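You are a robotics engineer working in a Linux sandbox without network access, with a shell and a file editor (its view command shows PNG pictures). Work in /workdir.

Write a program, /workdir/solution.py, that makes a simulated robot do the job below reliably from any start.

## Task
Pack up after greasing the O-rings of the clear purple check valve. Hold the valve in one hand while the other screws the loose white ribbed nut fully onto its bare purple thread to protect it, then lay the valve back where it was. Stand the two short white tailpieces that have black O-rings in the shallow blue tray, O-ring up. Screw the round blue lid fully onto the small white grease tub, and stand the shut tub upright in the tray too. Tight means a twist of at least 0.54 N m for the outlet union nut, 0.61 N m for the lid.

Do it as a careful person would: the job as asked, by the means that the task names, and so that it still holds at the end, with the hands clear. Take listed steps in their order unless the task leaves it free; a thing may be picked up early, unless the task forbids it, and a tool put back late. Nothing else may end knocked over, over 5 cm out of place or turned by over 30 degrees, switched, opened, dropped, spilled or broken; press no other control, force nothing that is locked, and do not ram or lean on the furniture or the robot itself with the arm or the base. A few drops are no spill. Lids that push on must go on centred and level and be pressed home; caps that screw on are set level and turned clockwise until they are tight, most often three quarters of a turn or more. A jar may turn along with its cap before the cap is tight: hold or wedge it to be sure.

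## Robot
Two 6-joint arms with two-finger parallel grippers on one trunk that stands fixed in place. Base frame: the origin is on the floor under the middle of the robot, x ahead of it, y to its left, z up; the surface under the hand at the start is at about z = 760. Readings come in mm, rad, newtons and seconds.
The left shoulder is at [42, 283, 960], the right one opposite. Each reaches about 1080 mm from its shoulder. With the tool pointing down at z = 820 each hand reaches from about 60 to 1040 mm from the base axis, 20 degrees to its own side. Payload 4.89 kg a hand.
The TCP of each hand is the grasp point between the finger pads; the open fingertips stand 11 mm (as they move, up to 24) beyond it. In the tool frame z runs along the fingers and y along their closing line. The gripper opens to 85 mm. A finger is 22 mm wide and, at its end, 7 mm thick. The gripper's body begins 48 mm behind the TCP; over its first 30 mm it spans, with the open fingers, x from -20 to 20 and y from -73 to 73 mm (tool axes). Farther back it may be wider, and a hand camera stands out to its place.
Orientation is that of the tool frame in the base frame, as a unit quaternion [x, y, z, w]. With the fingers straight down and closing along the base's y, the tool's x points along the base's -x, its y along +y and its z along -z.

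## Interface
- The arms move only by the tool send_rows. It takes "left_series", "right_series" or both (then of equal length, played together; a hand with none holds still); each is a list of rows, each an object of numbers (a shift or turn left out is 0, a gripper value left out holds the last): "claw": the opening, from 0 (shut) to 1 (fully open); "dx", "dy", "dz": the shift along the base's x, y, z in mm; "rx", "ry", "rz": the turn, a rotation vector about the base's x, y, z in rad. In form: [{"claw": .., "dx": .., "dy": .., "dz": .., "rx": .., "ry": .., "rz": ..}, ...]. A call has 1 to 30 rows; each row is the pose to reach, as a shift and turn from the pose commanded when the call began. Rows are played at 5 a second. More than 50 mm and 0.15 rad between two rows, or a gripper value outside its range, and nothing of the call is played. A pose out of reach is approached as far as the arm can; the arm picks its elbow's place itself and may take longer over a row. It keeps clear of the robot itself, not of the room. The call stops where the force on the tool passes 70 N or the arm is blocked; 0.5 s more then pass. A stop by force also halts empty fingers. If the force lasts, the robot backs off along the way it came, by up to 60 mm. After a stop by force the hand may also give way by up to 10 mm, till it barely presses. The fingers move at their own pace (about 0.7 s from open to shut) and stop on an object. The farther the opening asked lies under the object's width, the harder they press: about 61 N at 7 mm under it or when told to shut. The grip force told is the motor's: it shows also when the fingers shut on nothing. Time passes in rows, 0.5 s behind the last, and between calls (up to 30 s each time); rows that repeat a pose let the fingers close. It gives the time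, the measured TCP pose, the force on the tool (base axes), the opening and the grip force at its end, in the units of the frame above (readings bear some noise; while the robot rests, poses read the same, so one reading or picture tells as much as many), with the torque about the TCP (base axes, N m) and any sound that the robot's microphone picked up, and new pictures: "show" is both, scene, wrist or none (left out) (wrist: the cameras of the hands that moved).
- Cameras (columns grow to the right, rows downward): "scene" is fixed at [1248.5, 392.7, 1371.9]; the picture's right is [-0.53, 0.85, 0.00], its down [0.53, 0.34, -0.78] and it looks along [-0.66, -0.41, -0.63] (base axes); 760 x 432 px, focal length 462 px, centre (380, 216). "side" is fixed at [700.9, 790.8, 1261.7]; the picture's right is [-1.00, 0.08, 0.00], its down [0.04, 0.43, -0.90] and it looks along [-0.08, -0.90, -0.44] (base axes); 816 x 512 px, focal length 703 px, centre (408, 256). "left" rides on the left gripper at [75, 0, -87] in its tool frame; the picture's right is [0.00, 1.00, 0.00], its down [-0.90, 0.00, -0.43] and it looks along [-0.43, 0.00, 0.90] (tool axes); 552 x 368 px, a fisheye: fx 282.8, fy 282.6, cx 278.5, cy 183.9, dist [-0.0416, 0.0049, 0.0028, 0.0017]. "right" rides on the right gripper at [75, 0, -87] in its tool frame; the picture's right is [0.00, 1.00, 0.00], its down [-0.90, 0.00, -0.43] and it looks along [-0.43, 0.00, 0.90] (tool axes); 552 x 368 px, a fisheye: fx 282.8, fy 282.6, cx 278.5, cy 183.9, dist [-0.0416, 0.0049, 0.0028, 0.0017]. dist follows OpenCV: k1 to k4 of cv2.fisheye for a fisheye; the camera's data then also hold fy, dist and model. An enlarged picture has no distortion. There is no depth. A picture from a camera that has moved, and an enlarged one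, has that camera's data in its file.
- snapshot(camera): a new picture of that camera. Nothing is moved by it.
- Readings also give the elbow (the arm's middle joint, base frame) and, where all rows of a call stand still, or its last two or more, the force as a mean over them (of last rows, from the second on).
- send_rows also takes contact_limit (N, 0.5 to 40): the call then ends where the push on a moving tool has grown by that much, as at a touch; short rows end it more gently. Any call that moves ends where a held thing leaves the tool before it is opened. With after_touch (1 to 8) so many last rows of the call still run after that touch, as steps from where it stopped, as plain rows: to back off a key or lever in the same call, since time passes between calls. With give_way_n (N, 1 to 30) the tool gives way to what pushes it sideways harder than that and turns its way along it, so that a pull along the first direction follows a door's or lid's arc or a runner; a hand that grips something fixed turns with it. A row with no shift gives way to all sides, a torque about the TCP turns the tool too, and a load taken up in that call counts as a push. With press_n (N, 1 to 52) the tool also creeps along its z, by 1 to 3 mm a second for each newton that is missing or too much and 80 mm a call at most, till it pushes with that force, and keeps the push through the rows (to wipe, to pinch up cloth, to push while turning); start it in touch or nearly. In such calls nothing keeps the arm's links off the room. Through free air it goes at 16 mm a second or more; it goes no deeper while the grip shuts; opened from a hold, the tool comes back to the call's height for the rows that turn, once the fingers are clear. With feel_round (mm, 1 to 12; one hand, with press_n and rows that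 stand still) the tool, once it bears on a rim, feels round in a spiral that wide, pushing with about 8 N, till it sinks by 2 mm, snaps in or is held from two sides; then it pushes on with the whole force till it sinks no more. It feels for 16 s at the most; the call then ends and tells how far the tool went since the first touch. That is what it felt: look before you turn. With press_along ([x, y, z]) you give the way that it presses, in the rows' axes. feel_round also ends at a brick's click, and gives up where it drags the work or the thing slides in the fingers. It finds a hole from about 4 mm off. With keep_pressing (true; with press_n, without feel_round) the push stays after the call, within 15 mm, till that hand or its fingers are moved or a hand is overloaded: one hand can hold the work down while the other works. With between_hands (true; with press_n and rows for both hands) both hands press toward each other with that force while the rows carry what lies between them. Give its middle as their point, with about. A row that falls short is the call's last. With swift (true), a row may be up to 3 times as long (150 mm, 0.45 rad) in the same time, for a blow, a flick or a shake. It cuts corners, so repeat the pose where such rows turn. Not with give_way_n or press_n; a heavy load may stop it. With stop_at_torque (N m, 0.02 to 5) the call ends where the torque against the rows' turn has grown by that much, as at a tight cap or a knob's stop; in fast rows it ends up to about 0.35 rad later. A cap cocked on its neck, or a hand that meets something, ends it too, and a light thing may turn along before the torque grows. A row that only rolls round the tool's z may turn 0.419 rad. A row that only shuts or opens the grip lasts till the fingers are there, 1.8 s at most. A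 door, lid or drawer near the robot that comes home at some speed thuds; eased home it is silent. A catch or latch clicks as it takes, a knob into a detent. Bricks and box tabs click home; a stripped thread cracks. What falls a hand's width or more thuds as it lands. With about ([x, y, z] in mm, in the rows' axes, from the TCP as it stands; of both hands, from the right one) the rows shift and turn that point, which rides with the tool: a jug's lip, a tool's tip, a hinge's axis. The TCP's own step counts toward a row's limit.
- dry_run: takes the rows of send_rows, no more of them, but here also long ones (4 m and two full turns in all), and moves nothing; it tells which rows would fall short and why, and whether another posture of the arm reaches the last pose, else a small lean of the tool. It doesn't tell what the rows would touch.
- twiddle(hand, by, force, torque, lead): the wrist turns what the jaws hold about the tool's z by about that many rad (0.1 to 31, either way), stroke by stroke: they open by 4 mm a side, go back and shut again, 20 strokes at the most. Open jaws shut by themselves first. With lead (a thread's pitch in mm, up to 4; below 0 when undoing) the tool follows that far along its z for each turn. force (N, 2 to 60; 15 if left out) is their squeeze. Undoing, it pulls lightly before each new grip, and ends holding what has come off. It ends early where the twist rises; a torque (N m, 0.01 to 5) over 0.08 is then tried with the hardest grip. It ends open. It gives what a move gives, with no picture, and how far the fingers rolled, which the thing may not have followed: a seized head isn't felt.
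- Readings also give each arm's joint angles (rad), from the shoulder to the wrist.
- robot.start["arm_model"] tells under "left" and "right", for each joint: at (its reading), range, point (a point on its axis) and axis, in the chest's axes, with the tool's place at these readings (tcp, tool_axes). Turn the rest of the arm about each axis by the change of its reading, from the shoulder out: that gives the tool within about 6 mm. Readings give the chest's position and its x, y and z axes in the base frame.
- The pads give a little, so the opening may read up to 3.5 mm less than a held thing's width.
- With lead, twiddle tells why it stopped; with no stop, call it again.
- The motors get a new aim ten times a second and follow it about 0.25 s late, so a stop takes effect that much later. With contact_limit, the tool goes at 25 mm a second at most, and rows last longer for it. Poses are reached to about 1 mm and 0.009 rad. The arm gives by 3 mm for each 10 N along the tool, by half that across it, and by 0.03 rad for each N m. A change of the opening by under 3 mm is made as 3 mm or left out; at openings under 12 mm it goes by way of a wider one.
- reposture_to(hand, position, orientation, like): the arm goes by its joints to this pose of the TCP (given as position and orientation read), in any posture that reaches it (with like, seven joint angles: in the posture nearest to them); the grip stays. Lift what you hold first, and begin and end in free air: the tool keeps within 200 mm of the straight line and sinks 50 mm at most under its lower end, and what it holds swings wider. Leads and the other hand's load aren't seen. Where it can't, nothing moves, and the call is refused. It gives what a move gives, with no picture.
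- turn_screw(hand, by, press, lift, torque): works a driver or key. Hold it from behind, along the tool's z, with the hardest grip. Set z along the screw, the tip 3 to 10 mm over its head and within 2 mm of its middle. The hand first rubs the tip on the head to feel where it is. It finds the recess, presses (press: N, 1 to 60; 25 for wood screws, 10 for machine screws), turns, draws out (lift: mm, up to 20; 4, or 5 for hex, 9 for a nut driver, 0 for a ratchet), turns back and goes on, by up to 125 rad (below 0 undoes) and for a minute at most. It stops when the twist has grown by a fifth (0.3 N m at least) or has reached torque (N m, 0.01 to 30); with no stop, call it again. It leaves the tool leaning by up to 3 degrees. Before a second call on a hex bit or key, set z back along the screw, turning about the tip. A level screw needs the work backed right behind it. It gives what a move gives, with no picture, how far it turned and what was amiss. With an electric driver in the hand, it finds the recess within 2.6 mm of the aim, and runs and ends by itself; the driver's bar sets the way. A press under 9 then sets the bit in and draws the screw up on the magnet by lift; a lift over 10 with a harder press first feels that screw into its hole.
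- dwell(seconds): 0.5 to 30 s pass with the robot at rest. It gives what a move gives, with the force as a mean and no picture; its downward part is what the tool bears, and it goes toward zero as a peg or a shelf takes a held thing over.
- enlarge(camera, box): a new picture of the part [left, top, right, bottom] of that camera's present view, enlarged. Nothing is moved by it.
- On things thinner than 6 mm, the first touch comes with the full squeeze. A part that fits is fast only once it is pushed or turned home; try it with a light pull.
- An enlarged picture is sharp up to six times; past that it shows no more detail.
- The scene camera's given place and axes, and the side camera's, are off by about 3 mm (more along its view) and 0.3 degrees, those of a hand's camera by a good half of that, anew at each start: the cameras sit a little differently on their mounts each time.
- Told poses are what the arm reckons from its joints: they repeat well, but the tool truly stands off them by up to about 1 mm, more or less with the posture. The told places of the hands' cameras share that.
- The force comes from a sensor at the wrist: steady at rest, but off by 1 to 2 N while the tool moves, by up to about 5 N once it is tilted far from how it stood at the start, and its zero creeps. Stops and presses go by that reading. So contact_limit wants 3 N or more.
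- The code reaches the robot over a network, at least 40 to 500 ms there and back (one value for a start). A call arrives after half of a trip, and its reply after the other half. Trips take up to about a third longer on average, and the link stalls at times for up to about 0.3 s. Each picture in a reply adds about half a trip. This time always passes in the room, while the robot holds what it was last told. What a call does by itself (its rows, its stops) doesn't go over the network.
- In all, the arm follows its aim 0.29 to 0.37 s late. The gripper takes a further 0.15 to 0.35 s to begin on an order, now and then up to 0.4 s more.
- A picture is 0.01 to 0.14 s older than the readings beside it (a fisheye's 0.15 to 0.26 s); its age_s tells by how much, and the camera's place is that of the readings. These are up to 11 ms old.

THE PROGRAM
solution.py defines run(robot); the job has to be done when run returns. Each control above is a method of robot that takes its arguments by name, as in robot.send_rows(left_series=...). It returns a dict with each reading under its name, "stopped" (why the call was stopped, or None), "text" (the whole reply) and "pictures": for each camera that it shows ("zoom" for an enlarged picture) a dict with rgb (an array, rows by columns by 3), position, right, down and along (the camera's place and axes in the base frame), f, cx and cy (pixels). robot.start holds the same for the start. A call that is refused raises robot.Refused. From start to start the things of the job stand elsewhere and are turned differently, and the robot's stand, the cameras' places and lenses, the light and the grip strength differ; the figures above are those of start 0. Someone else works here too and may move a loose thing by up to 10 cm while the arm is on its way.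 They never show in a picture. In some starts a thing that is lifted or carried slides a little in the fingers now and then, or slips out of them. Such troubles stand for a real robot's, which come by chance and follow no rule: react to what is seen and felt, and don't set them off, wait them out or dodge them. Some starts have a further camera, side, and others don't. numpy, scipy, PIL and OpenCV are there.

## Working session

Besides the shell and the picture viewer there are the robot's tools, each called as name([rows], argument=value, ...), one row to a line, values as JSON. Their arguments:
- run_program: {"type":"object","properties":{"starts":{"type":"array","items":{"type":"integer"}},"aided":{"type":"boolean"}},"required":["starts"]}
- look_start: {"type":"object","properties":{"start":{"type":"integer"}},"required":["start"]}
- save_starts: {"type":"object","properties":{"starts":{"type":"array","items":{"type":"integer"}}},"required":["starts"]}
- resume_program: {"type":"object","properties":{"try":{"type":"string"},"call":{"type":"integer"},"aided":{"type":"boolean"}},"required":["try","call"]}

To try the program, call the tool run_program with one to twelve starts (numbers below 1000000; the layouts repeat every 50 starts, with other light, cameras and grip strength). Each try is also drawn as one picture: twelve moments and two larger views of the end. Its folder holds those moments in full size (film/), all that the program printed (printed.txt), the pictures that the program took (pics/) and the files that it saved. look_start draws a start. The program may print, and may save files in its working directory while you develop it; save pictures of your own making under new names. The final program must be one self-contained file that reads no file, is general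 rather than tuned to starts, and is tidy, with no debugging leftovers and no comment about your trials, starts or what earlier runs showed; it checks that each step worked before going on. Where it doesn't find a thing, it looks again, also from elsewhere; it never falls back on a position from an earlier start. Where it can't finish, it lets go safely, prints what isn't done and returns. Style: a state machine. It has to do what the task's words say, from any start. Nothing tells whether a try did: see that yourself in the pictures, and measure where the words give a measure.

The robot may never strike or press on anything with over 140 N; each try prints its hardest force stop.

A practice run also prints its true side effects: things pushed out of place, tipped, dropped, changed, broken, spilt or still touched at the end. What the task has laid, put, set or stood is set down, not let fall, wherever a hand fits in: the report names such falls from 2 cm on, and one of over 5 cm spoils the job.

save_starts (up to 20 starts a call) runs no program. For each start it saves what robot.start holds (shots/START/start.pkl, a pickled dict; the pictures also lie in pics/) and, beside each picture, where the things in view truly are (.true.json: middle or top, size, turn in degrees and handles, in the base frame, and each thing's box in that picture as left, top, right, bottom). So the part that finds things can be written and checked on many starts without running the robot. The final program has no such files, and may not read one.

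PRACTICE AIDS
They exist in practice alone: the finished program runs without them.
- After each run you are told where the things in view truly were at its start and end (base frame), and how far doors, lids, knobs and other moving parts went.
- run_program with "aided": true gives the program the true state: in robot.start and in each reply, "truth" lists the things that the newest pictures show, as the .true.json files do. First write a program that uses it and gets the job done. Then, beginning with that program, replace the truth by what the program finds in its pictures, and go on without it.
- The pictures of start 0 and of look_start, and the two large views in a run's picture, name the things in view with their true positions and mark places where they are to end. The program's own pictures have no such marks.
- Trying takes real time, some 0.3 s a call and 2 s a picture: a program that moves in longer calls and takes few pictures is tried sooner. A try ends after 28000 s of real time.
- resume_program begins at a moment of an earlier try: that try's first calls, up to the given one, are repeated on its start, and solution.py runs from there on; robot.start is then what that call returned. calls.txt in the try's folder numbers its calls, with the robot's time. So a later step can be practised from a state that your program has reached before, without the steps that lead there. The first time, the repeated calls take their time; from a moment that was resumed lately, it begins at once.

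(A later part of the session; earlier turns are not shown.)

View /workdir/view/a.png

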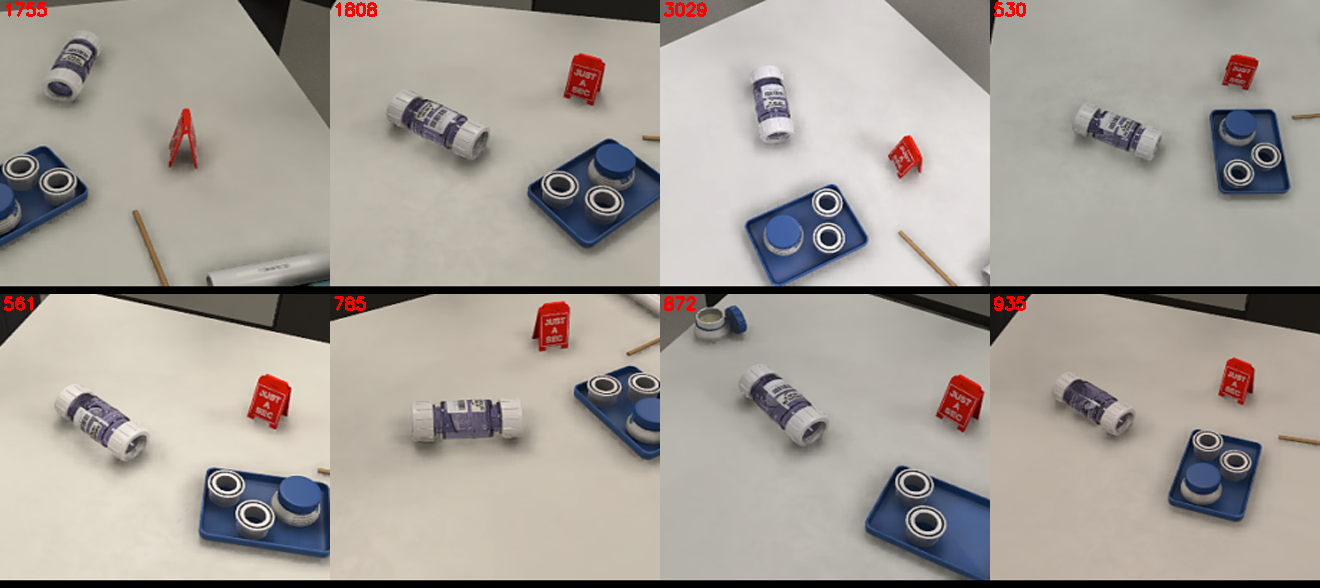

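run_program(starts=[872,255,306,126,428,3034,3035,3036,3037,3038], aided=true)

```text
start 872: the program ran to its end; ended at 524 s after 238 calls; force stops 0; side effects: none; picture: runs/021_start872/film.png
truly, at the start (base frame, mm): clear check valve middle [691.0, -54.0, 791.0], turned 111.0 degrees; outlet tailpiece middle [820.0, -184.0, 776.0], turned 45.0 degrees; parts tray top [937.0, 94.0, 764.0], turned 46.0 degrees; inlet tailpiece middle [707.0, 99.0, 776.0], turned 45.0 degrees; grease tub middle [450.0, -120.0, 781.0], turned -58.0 degrees; outlet o-ring middle [820.0, -184.0, 791.0], turned 45.0 degrees; lid middle [587.0, 120.0, 767.0], turned 45.0 degrees; inlet o-ring middle [707.0, 99.0, 791.0], turned 45.0 degrees; desk sign back leaf middle [756.0, 212.0, 807.0], turned to 0.0 degrees (shut -20.0, open 0.0); red desk sign middle [766.0, 194.0, 807.0], turned 29.0 degrees; inlet union nut middle [634.0, -76.0, 791.0], turned -69.0 degrees; outlet union nut middle [863.0, -85.0, 774.0], turned 45.0 degrees
truly, at the end (base frame, mm): clear check valve middle [692.0, -53.0, 791.0], turned 111.0 degrees; outlet tailpiece middle [883.0, 76.0, 780.0], turned 37.0 degrees; parts tray top [937.0, 94.0, 764.0], turned 46.0 degrees; inlet tailpiece middle [944.0, 66.0, 780.0], turned -48.0 degrees; grease tub middle [955.0, 135.0, 785.0], turned -172.0 degrees; desk sign back leaf middle [756.0, 212.0, 807.0], turned to 0.0 degrees (shut -20.0, open 0.0); inlet union nut middle [635.0, -74.0, 791.0], turned -69.0 degrees; red desk sign middle [766.0, 194.0, 807.0], turned 29.0 degrees
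truly, parts that move: desk sign back leaf turns from -20 (shut) to 0 (open) degrees: 0 at the start, 0 to 0 on the way, 0 at the end; gauge needle turns from 0 (shut) to 240 (open) degrees: -0 at the start, -0 to -0 on the way, -0 at the end; valve flap turns from 0 (shut) to 50 (open) degrees: -0 at the start, -0 to -0 on the way, -0 at the end
the nut is tight at 0.85 N m
the lid is tight at 0.93 N m
done: the valve is capped and back; the tailpieces and the shut tub stand in the tray
END t 523.6 calls 238 cpu 30.2

start 255: the program ran to its end; ended at 42 s after 23 calls; force stops 0; side effects: none; picture: runs/021_start255/film.png
truly, at the start (base frame, mm): clear check valve middle [691.0, -54.0, 791.0], turned 111.0 degrees; outlet tailpiece middle [820.0, -184.0, 776.0], turned 45.0 degrees; parts tray top [965.0, 58.0, 764.0], turned 161.0 degrees; inlet tailpiece middle [707.0, 99.0, 776.0], turned 45.0 degrees; grease tub middle [339.0, 3.0, 781.0], turned -48.0 degrees; lid middle [587.0, 120.0, 767.0], turned 45.0 degrees; inlet o-ring middle [707.0, 99.0, 791.0], turned 45.0 degrees; desk sign back leaf middle [756.0, 212.0, 807.0], turned to 0.0 degrees (shut -20.0, open 0.0); red desk sign middle [766.0, 194.0, 807.0], turned 29.0 degrees; outlet o-ring middle [820.0, -184.0, 791.0], turned 45.0 degrees; inlet union nut middle [634.0, -76.0, 791.0], turned -69.0 degrees; outlet union nut middle [863.0, -85.0, 774.0], turned 45.0 degrees
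truly, at the end (base frame, mm): clear check valve middle [691.0, -54.0, 791.0], turned 111.0 degrees; outlet tailpiece middle [820.0, -184.0, 776.0], turned 45.0 degrees; parts tray top [965.0, 58.0, 764.0], turned 161.0 degrees; inlet tailpiece middle [707.0, 99.0, 776.0], turned 45.0 degrees; grease tub middle [339.0, 3.0, 781.0], turned -48.0 degrees; desk sign back leaf middle [756.0, 212.0, 807.0], turned to 0.0 degrees (shut -20.0, open 0.0); inlet o-ring middle [707.0, 99.0, 791.0], turned 45.0 degrees; red desk sign middle [766.0, 194.0, 807.0], turned 29.0 degrees; lid middle [597.0, 81.0, 767.0], turned -56.0 degrees; inlet union nut middle [634.0, -76.0, 791.0], turned -69.0 degrees; long pipe stub middle [892.0, 396.0, 777.0], turned -134.0 degrees; wooden dowel middle [955.0, 283.0, 764.0], turned 51.0 degrees; outlet union nut middle [863.0, -85.0, 774.0], turned 45.0 degrees; blue parts tray middle [965.0, 58.0, 770.0], turned 161.0 degrees; gauge needle middle [892.0, 523.0, 876.0], turned to -0.0 degrees (shut 0.0, open 240.0)
truly, parts that move: desk sign back leaf turns from -20 (shut) to 0 (open) degrees: 0 at the start, 0 to 0 on the way, 0 at the end; gauge needle turns from 0 (shut) to 240 (open) degrees: -0 at the start, -0 to -0 on the way, -0 at the end; tester bleed button slides from 0 (shut) to 4 (open) mm: -0 at the start, -0 to -0 on the way, -0 at the end
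^
  File "solution.py", line 1914, in run
    Job(robot).run()
    ~~~~~~~~~~~~~~^^
  File "solution.py", line 2150, in _injected
    if 1 <= _K <= 9: return _topple(job)
                            ~~~~~~~^^^^^
  File "solution.py", line 2075, in _topple
    _drop(job, thing, lean, height)
    ~~~~~^^^^^^^^^^^^^^^^^^^^^^^^^^
  File "solution.py", line 2044, in _drop
    hand.move(Pose(spot + 240 * Z, aim(out, 0.3)))
    ~~~~~~~~~^^^^^^^^^^^^^^^^^^^^^^^^^^^^^^^^^^^^^
  File "solution.py", line 651, in move
    stopped = self.play(poses, opening, settle)
  File "solution.py", line 618, in play
    stopped = self.send(rows, **options)
  File "solution.py", line 597, in send
    self.check_load()
    ~~~~~~~~~~~~~~~^^
  File "solution.py", line 604, in check_load
    raise Mishap(f"the {lost.name} slipped out of the {self.name} hand")
<run_path>.Mishap: the lid slipped out of the left hand

END t 41.5 calls 23 cpu 8.7

start 306: the program ran to its end; ended at 41 s after 22 calls; force stops 0; side effects: none; picture: runs/021_start306/film.png
truly, at the start (base frame, mm): clear check valve middle [762.0, -54.0, 791.0], turned 111.0 degrees; outlet tailpiece middle [891.0, -184.0, 776.0], turned 45.0 degrees; parts tray top [1032.0, 46.0, 764.0], turned -17.0 degrees; inlet tailpiece middle [778.0, 99.0, 776.0], turned 45.0 degrees; grease tub middle [483.0, -19.0, 781.0], turned 116.0 degrees; lid middle [658.0, 120.0, 767.0], turned 45.0 degrees; inlet o-ring middle [778.0, 99.0, 791.0], turned 45.0 degrees; desk sign back leaf middle [827.0, 212.0, 807.0], turned to 0.0 degrees (shut -20.0, open 0.0); red desk sign middle [837.0, 194.0, 807.0], turned 29.0 degrees; inlet union nut middle [704.0, -76.0, 791.0], turned -69.0 degrees; outlet o-ring middle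 [891.0, -184.0, 791.0], turned 45.0 degrees
truly, at the end (base frame, mm): clear check valve middle [762.0, -54.0, 791.0], turned 111.0 degrees; outlet tailpiece middle [891.0, -184.0, 776.0], turned 45.0 degrees; parts tray top [1032.0, 46.0, 764.0], turned -17.0 degrees; inlet tailpiece middle [778.0, 99.0, 776.0], turned 45.0 degrees; grease tub middle [483.0, -19.0, 781.0], turned 116.0 degrees; lid middle [684.0, 309.0, 767.0], turned -64.0 degrees; desk sign back leaf middle [827.0, 212.0, 807.0], turned to 0.0 degrees (shut -20.0, open 0.0); red desk sign middle [837.0, 194.0, 807.0], turned 29.0 degrees; inlet o-ring middle [778.0, 99.0, 791.0], turned 45.0 degrees; long pipe stub middle [962.0, 396.0, 777.0], turned -134.0 degrees; inlet union nut middle [704.0, -76.0, 791.0], turned -69.0 degrees; wooden dowel middle [1025.0, 283.0, 764.0], turned 51.0 degrees; blue parts tray middle [1032.0, 46.0, 770.0], turned -17.0 degrees; outlet union nut middle [933.0, -85.0, 774.0], turned 45.0 degrees
truly, parts that move: desk sign back leaf turns from -20 (shut) to 0 (open) degrees: 0 at the start, 0 to 0 on the way, 0 at the end
^^^^^^^^^^^
  File "solution.py", line 1914, in run
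    Job(robot).run()
    ~~~~~~~~~~~~~~^^
  File "solution.py", line 2150, in _injected
    if 1 <= _K <= 9: return _topple(job)
                            ~~~~~~~^^^^^
  File "solution.py", line 2075, in _topple
    _drop(job, thing, lean, height)
    ~~~~~^^^^^^^^^^^^^^^^^^^^^^^^^^
  File "solution.py", line 2043, in _drop
    hand.move(raised(hand.pose, TABLE + 200))
    ~~~~~~~~~^^^^^^^^^^^^^^^^^^^^^^^^^^^^^^^^
  File "solution.py", line 651, in move
    stopped = self.play(poses, opening, settle)
  File "solution.py", line 618, in play
    stopped = self.send(rows, **options)
  File "solution.py", line 597, in send
    self.check_load()
    ~~~~~~~~~~~~~~~^^
  File "solution.py", line 604, in check_load
    raise Mishap(f"the {lost.name} slipped out of the {self.name} hand")
<run_path>.Mishap: the lid slipped out of the left hand

END t 41.0 calls 22 cpu 8.7

start 126: the program ran to its end; ended at 258 s after 99 calls; force stops 0; side effects: none; picture: runs/021_start126/film.png
truly, at the start (base frame, mm): clear check valve middle [691.0, -54.0, 791.0], turned 111.0 degrees; outlet tailpiece middle [820.0, -184.0, 776.0], turned 45.0 degrees; parts tray top [882.0, 76.0, 764.0], turned -39.0 degrees; inlet tailpiece middle [707.0, 99.0, 776.0], turned 45.0 degrees; grease tub middle [528.0, 228.0, 781.0], turned 79.0 degrees; lid middle [587.0, 120.0, 767.0], turned 45.0 degrees; desk sign back leaf middle [756.0, 212.0, 807.0], turned to 0.0 degrees (shut -20.0, open 0.0); red desk sign middle [766.0, 194.0, 807.0], turned 29.0 degrees; inlet union nut middle [634.0, -76.0, 791.0], turned -69.0 degrees; outlet o-ring middle [820.0, -184.0, 791.0], turned 45.0 degrees; inlet o-ring middle [707.0, 99.0, 791.0], turned 45.0 degrees; outlet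 union nut middle [863.0, -85.0, 774.0], turned 45.0 degrees; long pipe stub middle [892.0, 396.0, 777.0], turned -134.0 degrees
truly, at the end (base frame, mm): clear check valve middle [691.0, -54.0, 791.0], turned 111.0 degrees; outlet tailpiece middle [820.0, -184.0, 776.0], turned 45.0 degrees; parts tray top [882.0, 76.0, 764.0], turned -39.0 degrees; inlet tailpiece middle [544.0, -143.0, 776.0], turned -15.0 degrees; grease tub middle [528.0, 228.0, 781.0], turned 79.0 degrees; inlet o-ring middle [544.0, -143.0, 791.0], turned -15.0 degrees; inlet union nut middle [634.0, -76.0, 791.0], turned -69.0 degrees; lid middle [587.0, 120.0, 767.0], turned 45.0 degrees; outlet o-ring middle [820.0, -184.0, 791.0], turned 45.0 degrees; outlet union nut middle [863.0, -85.0, 774.0], turned 45.0 degrees; desk sign back leaf middle [756.0, 212.0, 807.0], turned to 0.0 degrees (shut -20.0, open 0.0); red desk sign middle [766.0, 194.0, 807.0], turned 29.0 degrees; blue parts tray middle [882.0, 76.0, 770.0], turned -39.0 degrees
truly, parts that move: desk sign back leaf turns from -20 (shut) to 0 (open) degrees: 0 at the start, 0 to 0 on the way, 0 at the end; gauge needle turns from 0 (shut) to 240 (open) degrees: -0 at the start, -0 to -0 on the way, -0 at the end
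ended in take_valve
[('outlet tailpiece', [820.0, -184.0, 776.0], 0), ('inlet tailpiece', [544.0, -143.0, 776.0], 0)]
END t 257.2 calls 99 cpu 51.3

start 428: the program ran to its end; ended at 201 s after 91 calls; force stops 0; side effects: grease was dropped, not set down; picture: runs/021_start428/film.png
truly, at the start (base frame, mm): clear check valve middle [655.0, -89.0, 791.0], turned 111.0 degrees; outlet tailpiece middle [785.0, -219.0, 776.0], turned 45.0 degrees; parts tray top [919.0, 35.0, 764.0], turned -92.0 degrees; inlet tailpiece middle [672.0, 63.0, 776.0], turned 45.0 degrees; grease tub middle [457.0, 153.0, 781.0], turned -130.0 degrees; lid middle [552.0, 85.0, 767.0], turned 45.0 degrees; desk sign back leaf middle [721.0, 177.0, 807.0], turned to 0.0 degrees (shut -20.0, open 0.0); red desk sign middle [731.0, 159.0, 807.0], turned 29.0 degrees; inlet o-ring middle [672.0, 63.0, 791.0], turned 45.0 degrees; inlet union nut middle [598.0, -111.0, 791.0], turned -69.0 degrees; outlet o-ring middle [785.0, -219.0, 791.0], turned 45.0 degrees; outlet union nut middle [827.0, -120.0, 774.0], turned 45.0 degrees; long pipe stub middle [856.0, 361.0, 777.0], turned -134.0 degrees
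truly, at the end (base frame, mm): clear check valve middle [655.0, -89.0, 791.0], turned 111.0 degrees; outlet tailpiece middle [785.0, -219.0, 776.0], turned 45.0 degrees; parts tray top [919.0, 35.0, 764.0], turned -92.0 degrees; inlet tailpiece middle [672.0, 63.0, 776.0], turned 45.0 degrees; grease tub middle [376.0, 6.0, 781.0], turned -73.0 degrees; lid middle [376.0, 6.0, 799.0], turned 35.0 degrees; inlet union nut middle [598.0, -111.0, 791.0], turned -69.0 degrees; inlet o-ring middle [672.0, 63.0, 791.0], turned 45.0 degrees; desk sign back leaf middle [721.0, 177.0, 807.0], turned to 0.0 degrees (shut -20.0, open 0.0); red desk sign middle [731.0, 159.0, 807.0], turned 29.0 degrees; outlet o-ring middle [785.0, -219.0, 791.0], turned 45.0 degrees
truly, parts that move: desk sign back leaf turns from -20 (shut) to 0 (open) degrees: 0 at the start, 0 to 0 on the way, 0 at the end; tester bleed button slides from 0 (shut) to 4 (open) mm: -0 at the start, -0 to -0 on the way, -0 at the end; gauge needle turns from 0 (shut) to 240 (open) degrees: -0 at the start, -0 to -0 on the way, -0 at the end
ended in take_valve
[('grease tub', [376.0, 6.0, 781.0], 0)]
END t 200.6 calls 91 cpu 35.8

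start 3034: the program ran to its end; ended at 513 s after 244 calls; force stops 0; side effects: none; picture: runs/021_start3034/film.png
truly, at the start (base frame, mm): clear check valve middle [691.0, -54.0, 791.0], turned 111.0 degrees; outlet tailpiece middle [820.0, -184.0, 776.0], turned 45.0 degrees; parts tray top [891.0, 56.0, 764.0], turned 45.0 degrees; inlet tailpiece middle [707.0, 99.0, 776.0], turned 45.0 degrees; grease tub middle [395.0, 48.0, 781.0], turned -51.0 degrees; inlet union nut middle [634.0, -76.0, 791.0], turned -69.0 degrees; desk sign back leaf middle [756.0, 212.0, 807.0], turned to 0.0 degrees (shut -20.0, open 0.0); lid middle [587.0, 120.0, 767.0], turned 45.0 degrees; red desk sign middle [766.0, 194.0, 807.0], turned 29.0 degrees; inlet o-ring middle [707.0, 99.0, 791.0], turned 45.0 degrees; outlet o-ring middle [820.0, -184.0, 791.0], turned 45.0 degrees
truly, at the end (base frame, mm): clear check valve middle [694.0, -58.0, 791.0], turned 111.0 degrees; outlet tailpiece middle [837.0, 40.0, 780.0], turned -55.0 degrees; parts tray top [891.0, 56.0, 764.0], turned 45.0 degrees; inlet tailpiece middle [896.0, 26.0, 780.0], turned -45.0 degrees; grease tub middle [909.0, 92.0, 785.0], turned -159.0 degrees; desk sign back leaf middle [756.0, 212.0, 807.0], turned to 0.0 degrees (shut -20.0, open 0.0); inlet union nut middle [637.0, -79.0, 791.0], turned -69.0 degrees; red desk sign middle [766.0, 194.0, 807.0], turned 29.0 degrees
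truly, parts that move: desk sign back leaf turns from -20 (shut) to 0 (open) degrees: 0 at the start, 0 to 0 on the way, 0 at the end; gauge needle turns from 0 (shut) to 240 (open) degrees: -0 at the start, -0 to -0 on the way, -0 at the end; valve flap turns from 0 (shut) to 50 (open) degrees: -0 at the start, -0 to -0 on the way, -0 at the end
the nut is tight at 0.85 N m
the lid is tight at 0.94 N m
done: the valve is capped and back; the tailpieces and the shut tub stand in the tray
END t 512.7 calls 244 cpu 33.1

start 3035: the program ran to its end; ended at 1179 s after 394 calls; force stops 1, the hardest at 83 N; side effects: none; picture: runs/021_start3035/film.png
truly, at the start (base frame, mm): clear check valve middle [691.0, -54.0, 791.0], turned 111.0 degrees; outlet tailpiece middle [820.0, -184.0, 776.0], turned 45.0 degrees; parts tray top [919.0, 59.0, 764.0], turned -44.0 degrees; inlet tailpiece middle [707.0, 99.0, 776.0], turned 45.0 degrees; grease tub middle [424.0, 68.0, 781.0], turned 40.0 degrees; desk sign back leaf middle [756.0, 212.0, 807.0], turned to 0.0 degrees (shut -20.0, open 0.0); red desk sign middle [766.0, 194.0, 807.0], turned 29.0 degrees; lid middle [587.0, 120.0, 767.0], turned 45.0 degrees; inlet o-ring middle [707.0, 99.0, 791.0], turned 45.0 degrees; inlet union nut middle [634.0, -76.0, 791.0], turned -69.0 degrees; outlet o-ring middle [820.0, -184.0, 791.0], turned 45.0 degrees; long pipe stub middle [892.0, 396.0, 777.0], turned -134.0 degrees; outlet union nut middle [863.0, -85.0, 774.0], turned 45.0 degrees; wooden dowel middle [955.0, 283.0, 764.0], turned 51.0 degrees; blue parts tray middle [919.0, 59.0, 770.0], turned -44.0 degrees
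truly, at the end (base frame, mm): 
truly, parts that move: desk sign back leaf turns from -20 (shut) to 0 (open) degrees: 0 at the start, 0 to 0 on the way, 0 at the end; gauge needle turns from 0 (shut) to 240 (open) degrees: -0 at the start, -0 to -0 on the way, -0 at the end; valve flap turns from 0 (shut) to 50 (open) degrees: -0 at the start, -0 to -0 on the way, -0 at the end
the nut is tight at 0.85 N m
take_lid: the left hand did not get to [428.  68. 799.]: stopped in row 2 (left hand): the force on the tool passed its limit at 83 N (the readings are from after the stop); the commanded pose is now the measured one
recover: the lid slipped out of the left hand
hold_tub: the tub could not be held
put_down: the tub is not where it was
not found: tub
not done: screw the lid tight; stand the tub in the tray
END t 1178.5 calls 394 cpu 398.4

start 3036: the program ran to its end; ended at 451 s after 228 calls; force stops 0; side effects: none; picture: runs/021_start3036/film.png
truly, at the start (base frame, mm): clear check valve middle [691.0, -54.0, 791.0], turned 111.0 degrees; outlet tailpiece middle [820.0, -184.0, 776.0], turned 45.0 degrees; parts tray top [948.0, 51.0, 764.0], turned -13.0 degrees; inlet tailpiece middle [707.0, 99.0, 776.0], turned 45.0 degrees; grease tub middle [544.0, 34.0, 781.0], turned -176.0 degrees; lid middle [587.0, 120.0, 767.0], turned 45.0 degrees; desk sign back leaf middle [756.0, 212.0, 807.0], turned to 0.0 degrees (shut -20.0, open 0.0); outlet o-ring middle [820.0, -184.0, 791.0], turned 45.0 degrees; inlet o-ring middle [707.0, 99.0, 791.0], turned 45.0 degrees; red desk sign middle [766.0, 194.0, 807.0], turned 29.0 degrees; inlet union nut middle [634.0, -76.0, 791.0], turned -69.0 degrees; outlet union nut middle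 [863.0, -85.0, 774.0], turned 45.0 degrees
truly, at the end (base frame, mm): clear check valve middle [691.0, -55.0, 791.0], turned 111.0 degrees; outlet tailpiece middle [911.0, 30.0, 780.0], turned -36.0 degrees; parts tray top [948.0, 51.0, 764.0], turned -13.0 degrees; inlet tailpiece middle [902.0, 90.0, 780.0], turned 165.0 degrees; grease tub middle [976.0, 56.0, 785.0], turned 82.0 degrees; desk sign back leaf middle [756.0, 212.0, 807.0], turned to 0.0 degrees (shut -20.0, open 0.0); inlet union nut middle [633.0, -77.0, 791.0], turned -69.0 degrees; red desk sign middle [766.0, 194.0, 807.0], turned 29.0 degrees
truly, parts that move: desk sign back leaf turns from -20 (shut) to 0 (open) degrees: 0 at the start, 0 to 0 on the way, 0 at the end; gauge needle turns from 0 (shut) to 240 (open) degrees: -0 at the start, -0 to -0 on the way, -0 at the end; valve flap turns from 0 (shut) to 50 (open) degrees: -0 at the start, -0 to -0 on the way, -0 at the end; white ball valve handle turns from 90 (shut) to 0 (open) degrees: 0 at the start, 0 to 0 on the way, 0 at the end
the nut is tight at 0.83 N m
the lid is tight at 0.93 N m
done: the valve is capped and back; the tailpieces and the shut tub stand in the tray
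END t 450.5 calls 228 cpu 34.1

start 3037: the program ran to its end; ended at 481 s after 243 calls; force stops 0; side effects: none; picture: runs/021_start3037/film.png
truly, at the start (base frame, mm): clear check valve middle [726.0, -18.0, 791.0], turned 111.0 degrees; outlet tailpiece middle [856.0, -148.0, 776.0], turned 45.0 degrees; parts tray top [999.0, 90.0, 764.0], turned -41.0 degrees; inlet tailpiece middle [742.0, 134.0, 776.0], turned 45.0 degrees; grease tub middle [497.0, 196.0, 781.0], turned -85.0 degrees; inlet union nut middle [669.0, -40.0, 791.0], turned -69.0 degrees; desk sign back leaf middle [792.0, 248.0, 807.0], turned to 0.0 degrees (shut -20.0, open 0.0); red desk sign middle [802.0, 230.0, 807.0], turned 29.0 degrees; outlet o-ring middle [856.0, -148.0, 791.0], turned 45.0 degrees; lid middle [622.0, 156.0, 767.0], turned 45.0 degrees; inlet o-ring middle [742.0, 134.0, 791.0], turned 45.0 degrees; outlet union nut middle [898.0, -49.0, 774.0], turned 45.0 degrees; long pipe stub middle [927.0, 432.0, 777.0], turned -134.0 degrees; gauge needle middle [927.0, 558.0, 876.0], turned to -0.0 degrees (shut 0.0, open 240.0); wooden dowel middle [990.0, 318.0, 764.0], turned 51.0 degrees
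truly, at the end (base frame, mm): clear check valve middle [724.0, -19.0, 791.0], turned 112.0 degrees; outlet tailpiece middle [995.0, 130.0, 780.0], turned 166.0 degrees; parts tray top [999.0, 90.0, 764.0], turned -41.0 degrees; inlet tailpiece middle [941.0, 103.0, 780.0], turned -75.0 degrees; grease tub middle [1011.0, 63.0, 785.0], turned 147.0 degrees; desk sign back leaf middle [792.0, 248.0, 807.0], turned to 0.0 degrees (shut -20.0, open 0.0); red desk sign middle [802.0, 230.0, 807.0], turned 29.0 degrees; inlet union nut middle [667.0, -41.0, 791.0], turned -68.0 degrees
truly, parts that move: desk sign back leaf turns from -20 (shut) to 0 (open) degrees: 0 at the start, 0 to 0 on the way, 0 at the end; gauge needle turns from 0 (shut) to 240 (open) degrees: -0 at the start, -0 to -0 on the way, -0 at the end; valve flap turns from 0 (shut) to 50 (open) degrees: -0 at the start, -0 to -0 on the way, -0 at the end; white ball valve handle turns from 90 (shut) to 0 (open) degrees: 0 at the start, 0 to 0 on the way, 0 at the end
the nut is tight at 0.82 N m
the lid is tight at 0.89 N m
done: the valve is capped and back; the tailpieces and the shut tub stand in the tray
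END t 480.6 calls 243 cpu 35.2

start 3038: the program ran to its end; ended at 526 s after 241 calls; force stops 0; side effects: none; picture: runs/021_start3038/film.png
truly, at the start (base frame, mm): clear check valve middle [726.0, -89.0, 791.0], turned 111.0 degrees; outlet tailpiece middle [856.0, -219.0, 776.0], turned 45.0 degrees; parts tray top [975.0, 37.0, 764.0], turned 39.0 degrees; inlet tailpiece middle [742.0, 64.0, 776.0], turned 45.0 degrees; grease tub middle [476.0, -76.0, 781.0], turned -111.0 degrees; desk sign back leaf middle [792.0, 177.0, 807.0], turned to 0.0 degrees (shut -20.0, open 0.0); red desk sign middle [802.0, 159.0, 807.0], turned 29.0 degrees; lid middle [622.0, 85.0, 767.0], turned 45.0 degrees; inlet union nut middle [669.0, -111.0, 791.0], turned -69.0 degrees; inlet o-ring middle [742.0, 64.0, 791.0], turned 45.0 degrees; outlet o-ring middle [856.0, -219.0, 791.0], turned 45.0 degrees; long pipe stub middle [927.0, 361.0, 777.0], turned -134.0 degrees; gauge needle middle [927.0, 487.0, 876.0], turned to -0.0 degrees (shut 0.0, open 240.0); wooden dowel middle [990.0, 247.0, 764.0], turned 51.0 degrees
truly, at the end (base frame, mm): clear check valve middle [727.0, -83.0, 791.0], turned 111.0 degrees; outlet tailpiece middle [977.0, 5.0, 780.0], turned 24.0 degrees; parts tray top [975.0, 37.0, 764.0], turned 39.0 degrees; inlet tailpiece middle [919.0, 22.0, 780.0], turned 4.0 degrees; grease tub middle [998.0, 72.0, 785.0], turned 148.0 degrees; inlet union nut middle [670.0, -105.0, 792.0], turned -69.0 degrees; desk sign back leaf middle [792.0, 177.0, 807.0], turned to 0.0 degrees (shut -20.0, open 0.0); red desk sign middle [802.0, 159.0, 807.0], turned 29.0 degrees
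truly, parts that move: desk sign back leaf turns from -20 (shut) to 0 (open) degrees: 0 at the start, 0 to 0 on the way, 0 at the end; gauge needle turns from 0 (shut) to 240 (open) degrees: -0 at the start, -0 to -0 on the way, -0 at the end; valve flap turns from 0 (shut) to 50 (open) degrees: -0 at the start, -0 to -0 on the way, -0 at the end
the nut is tight at 0.82 N m
the lid is tight at 0.93 N m
done: the valve is capped and back; the tailpieces and the shut tub stand in the tray
END t 525.9 calls 241 cpu 39.2
```

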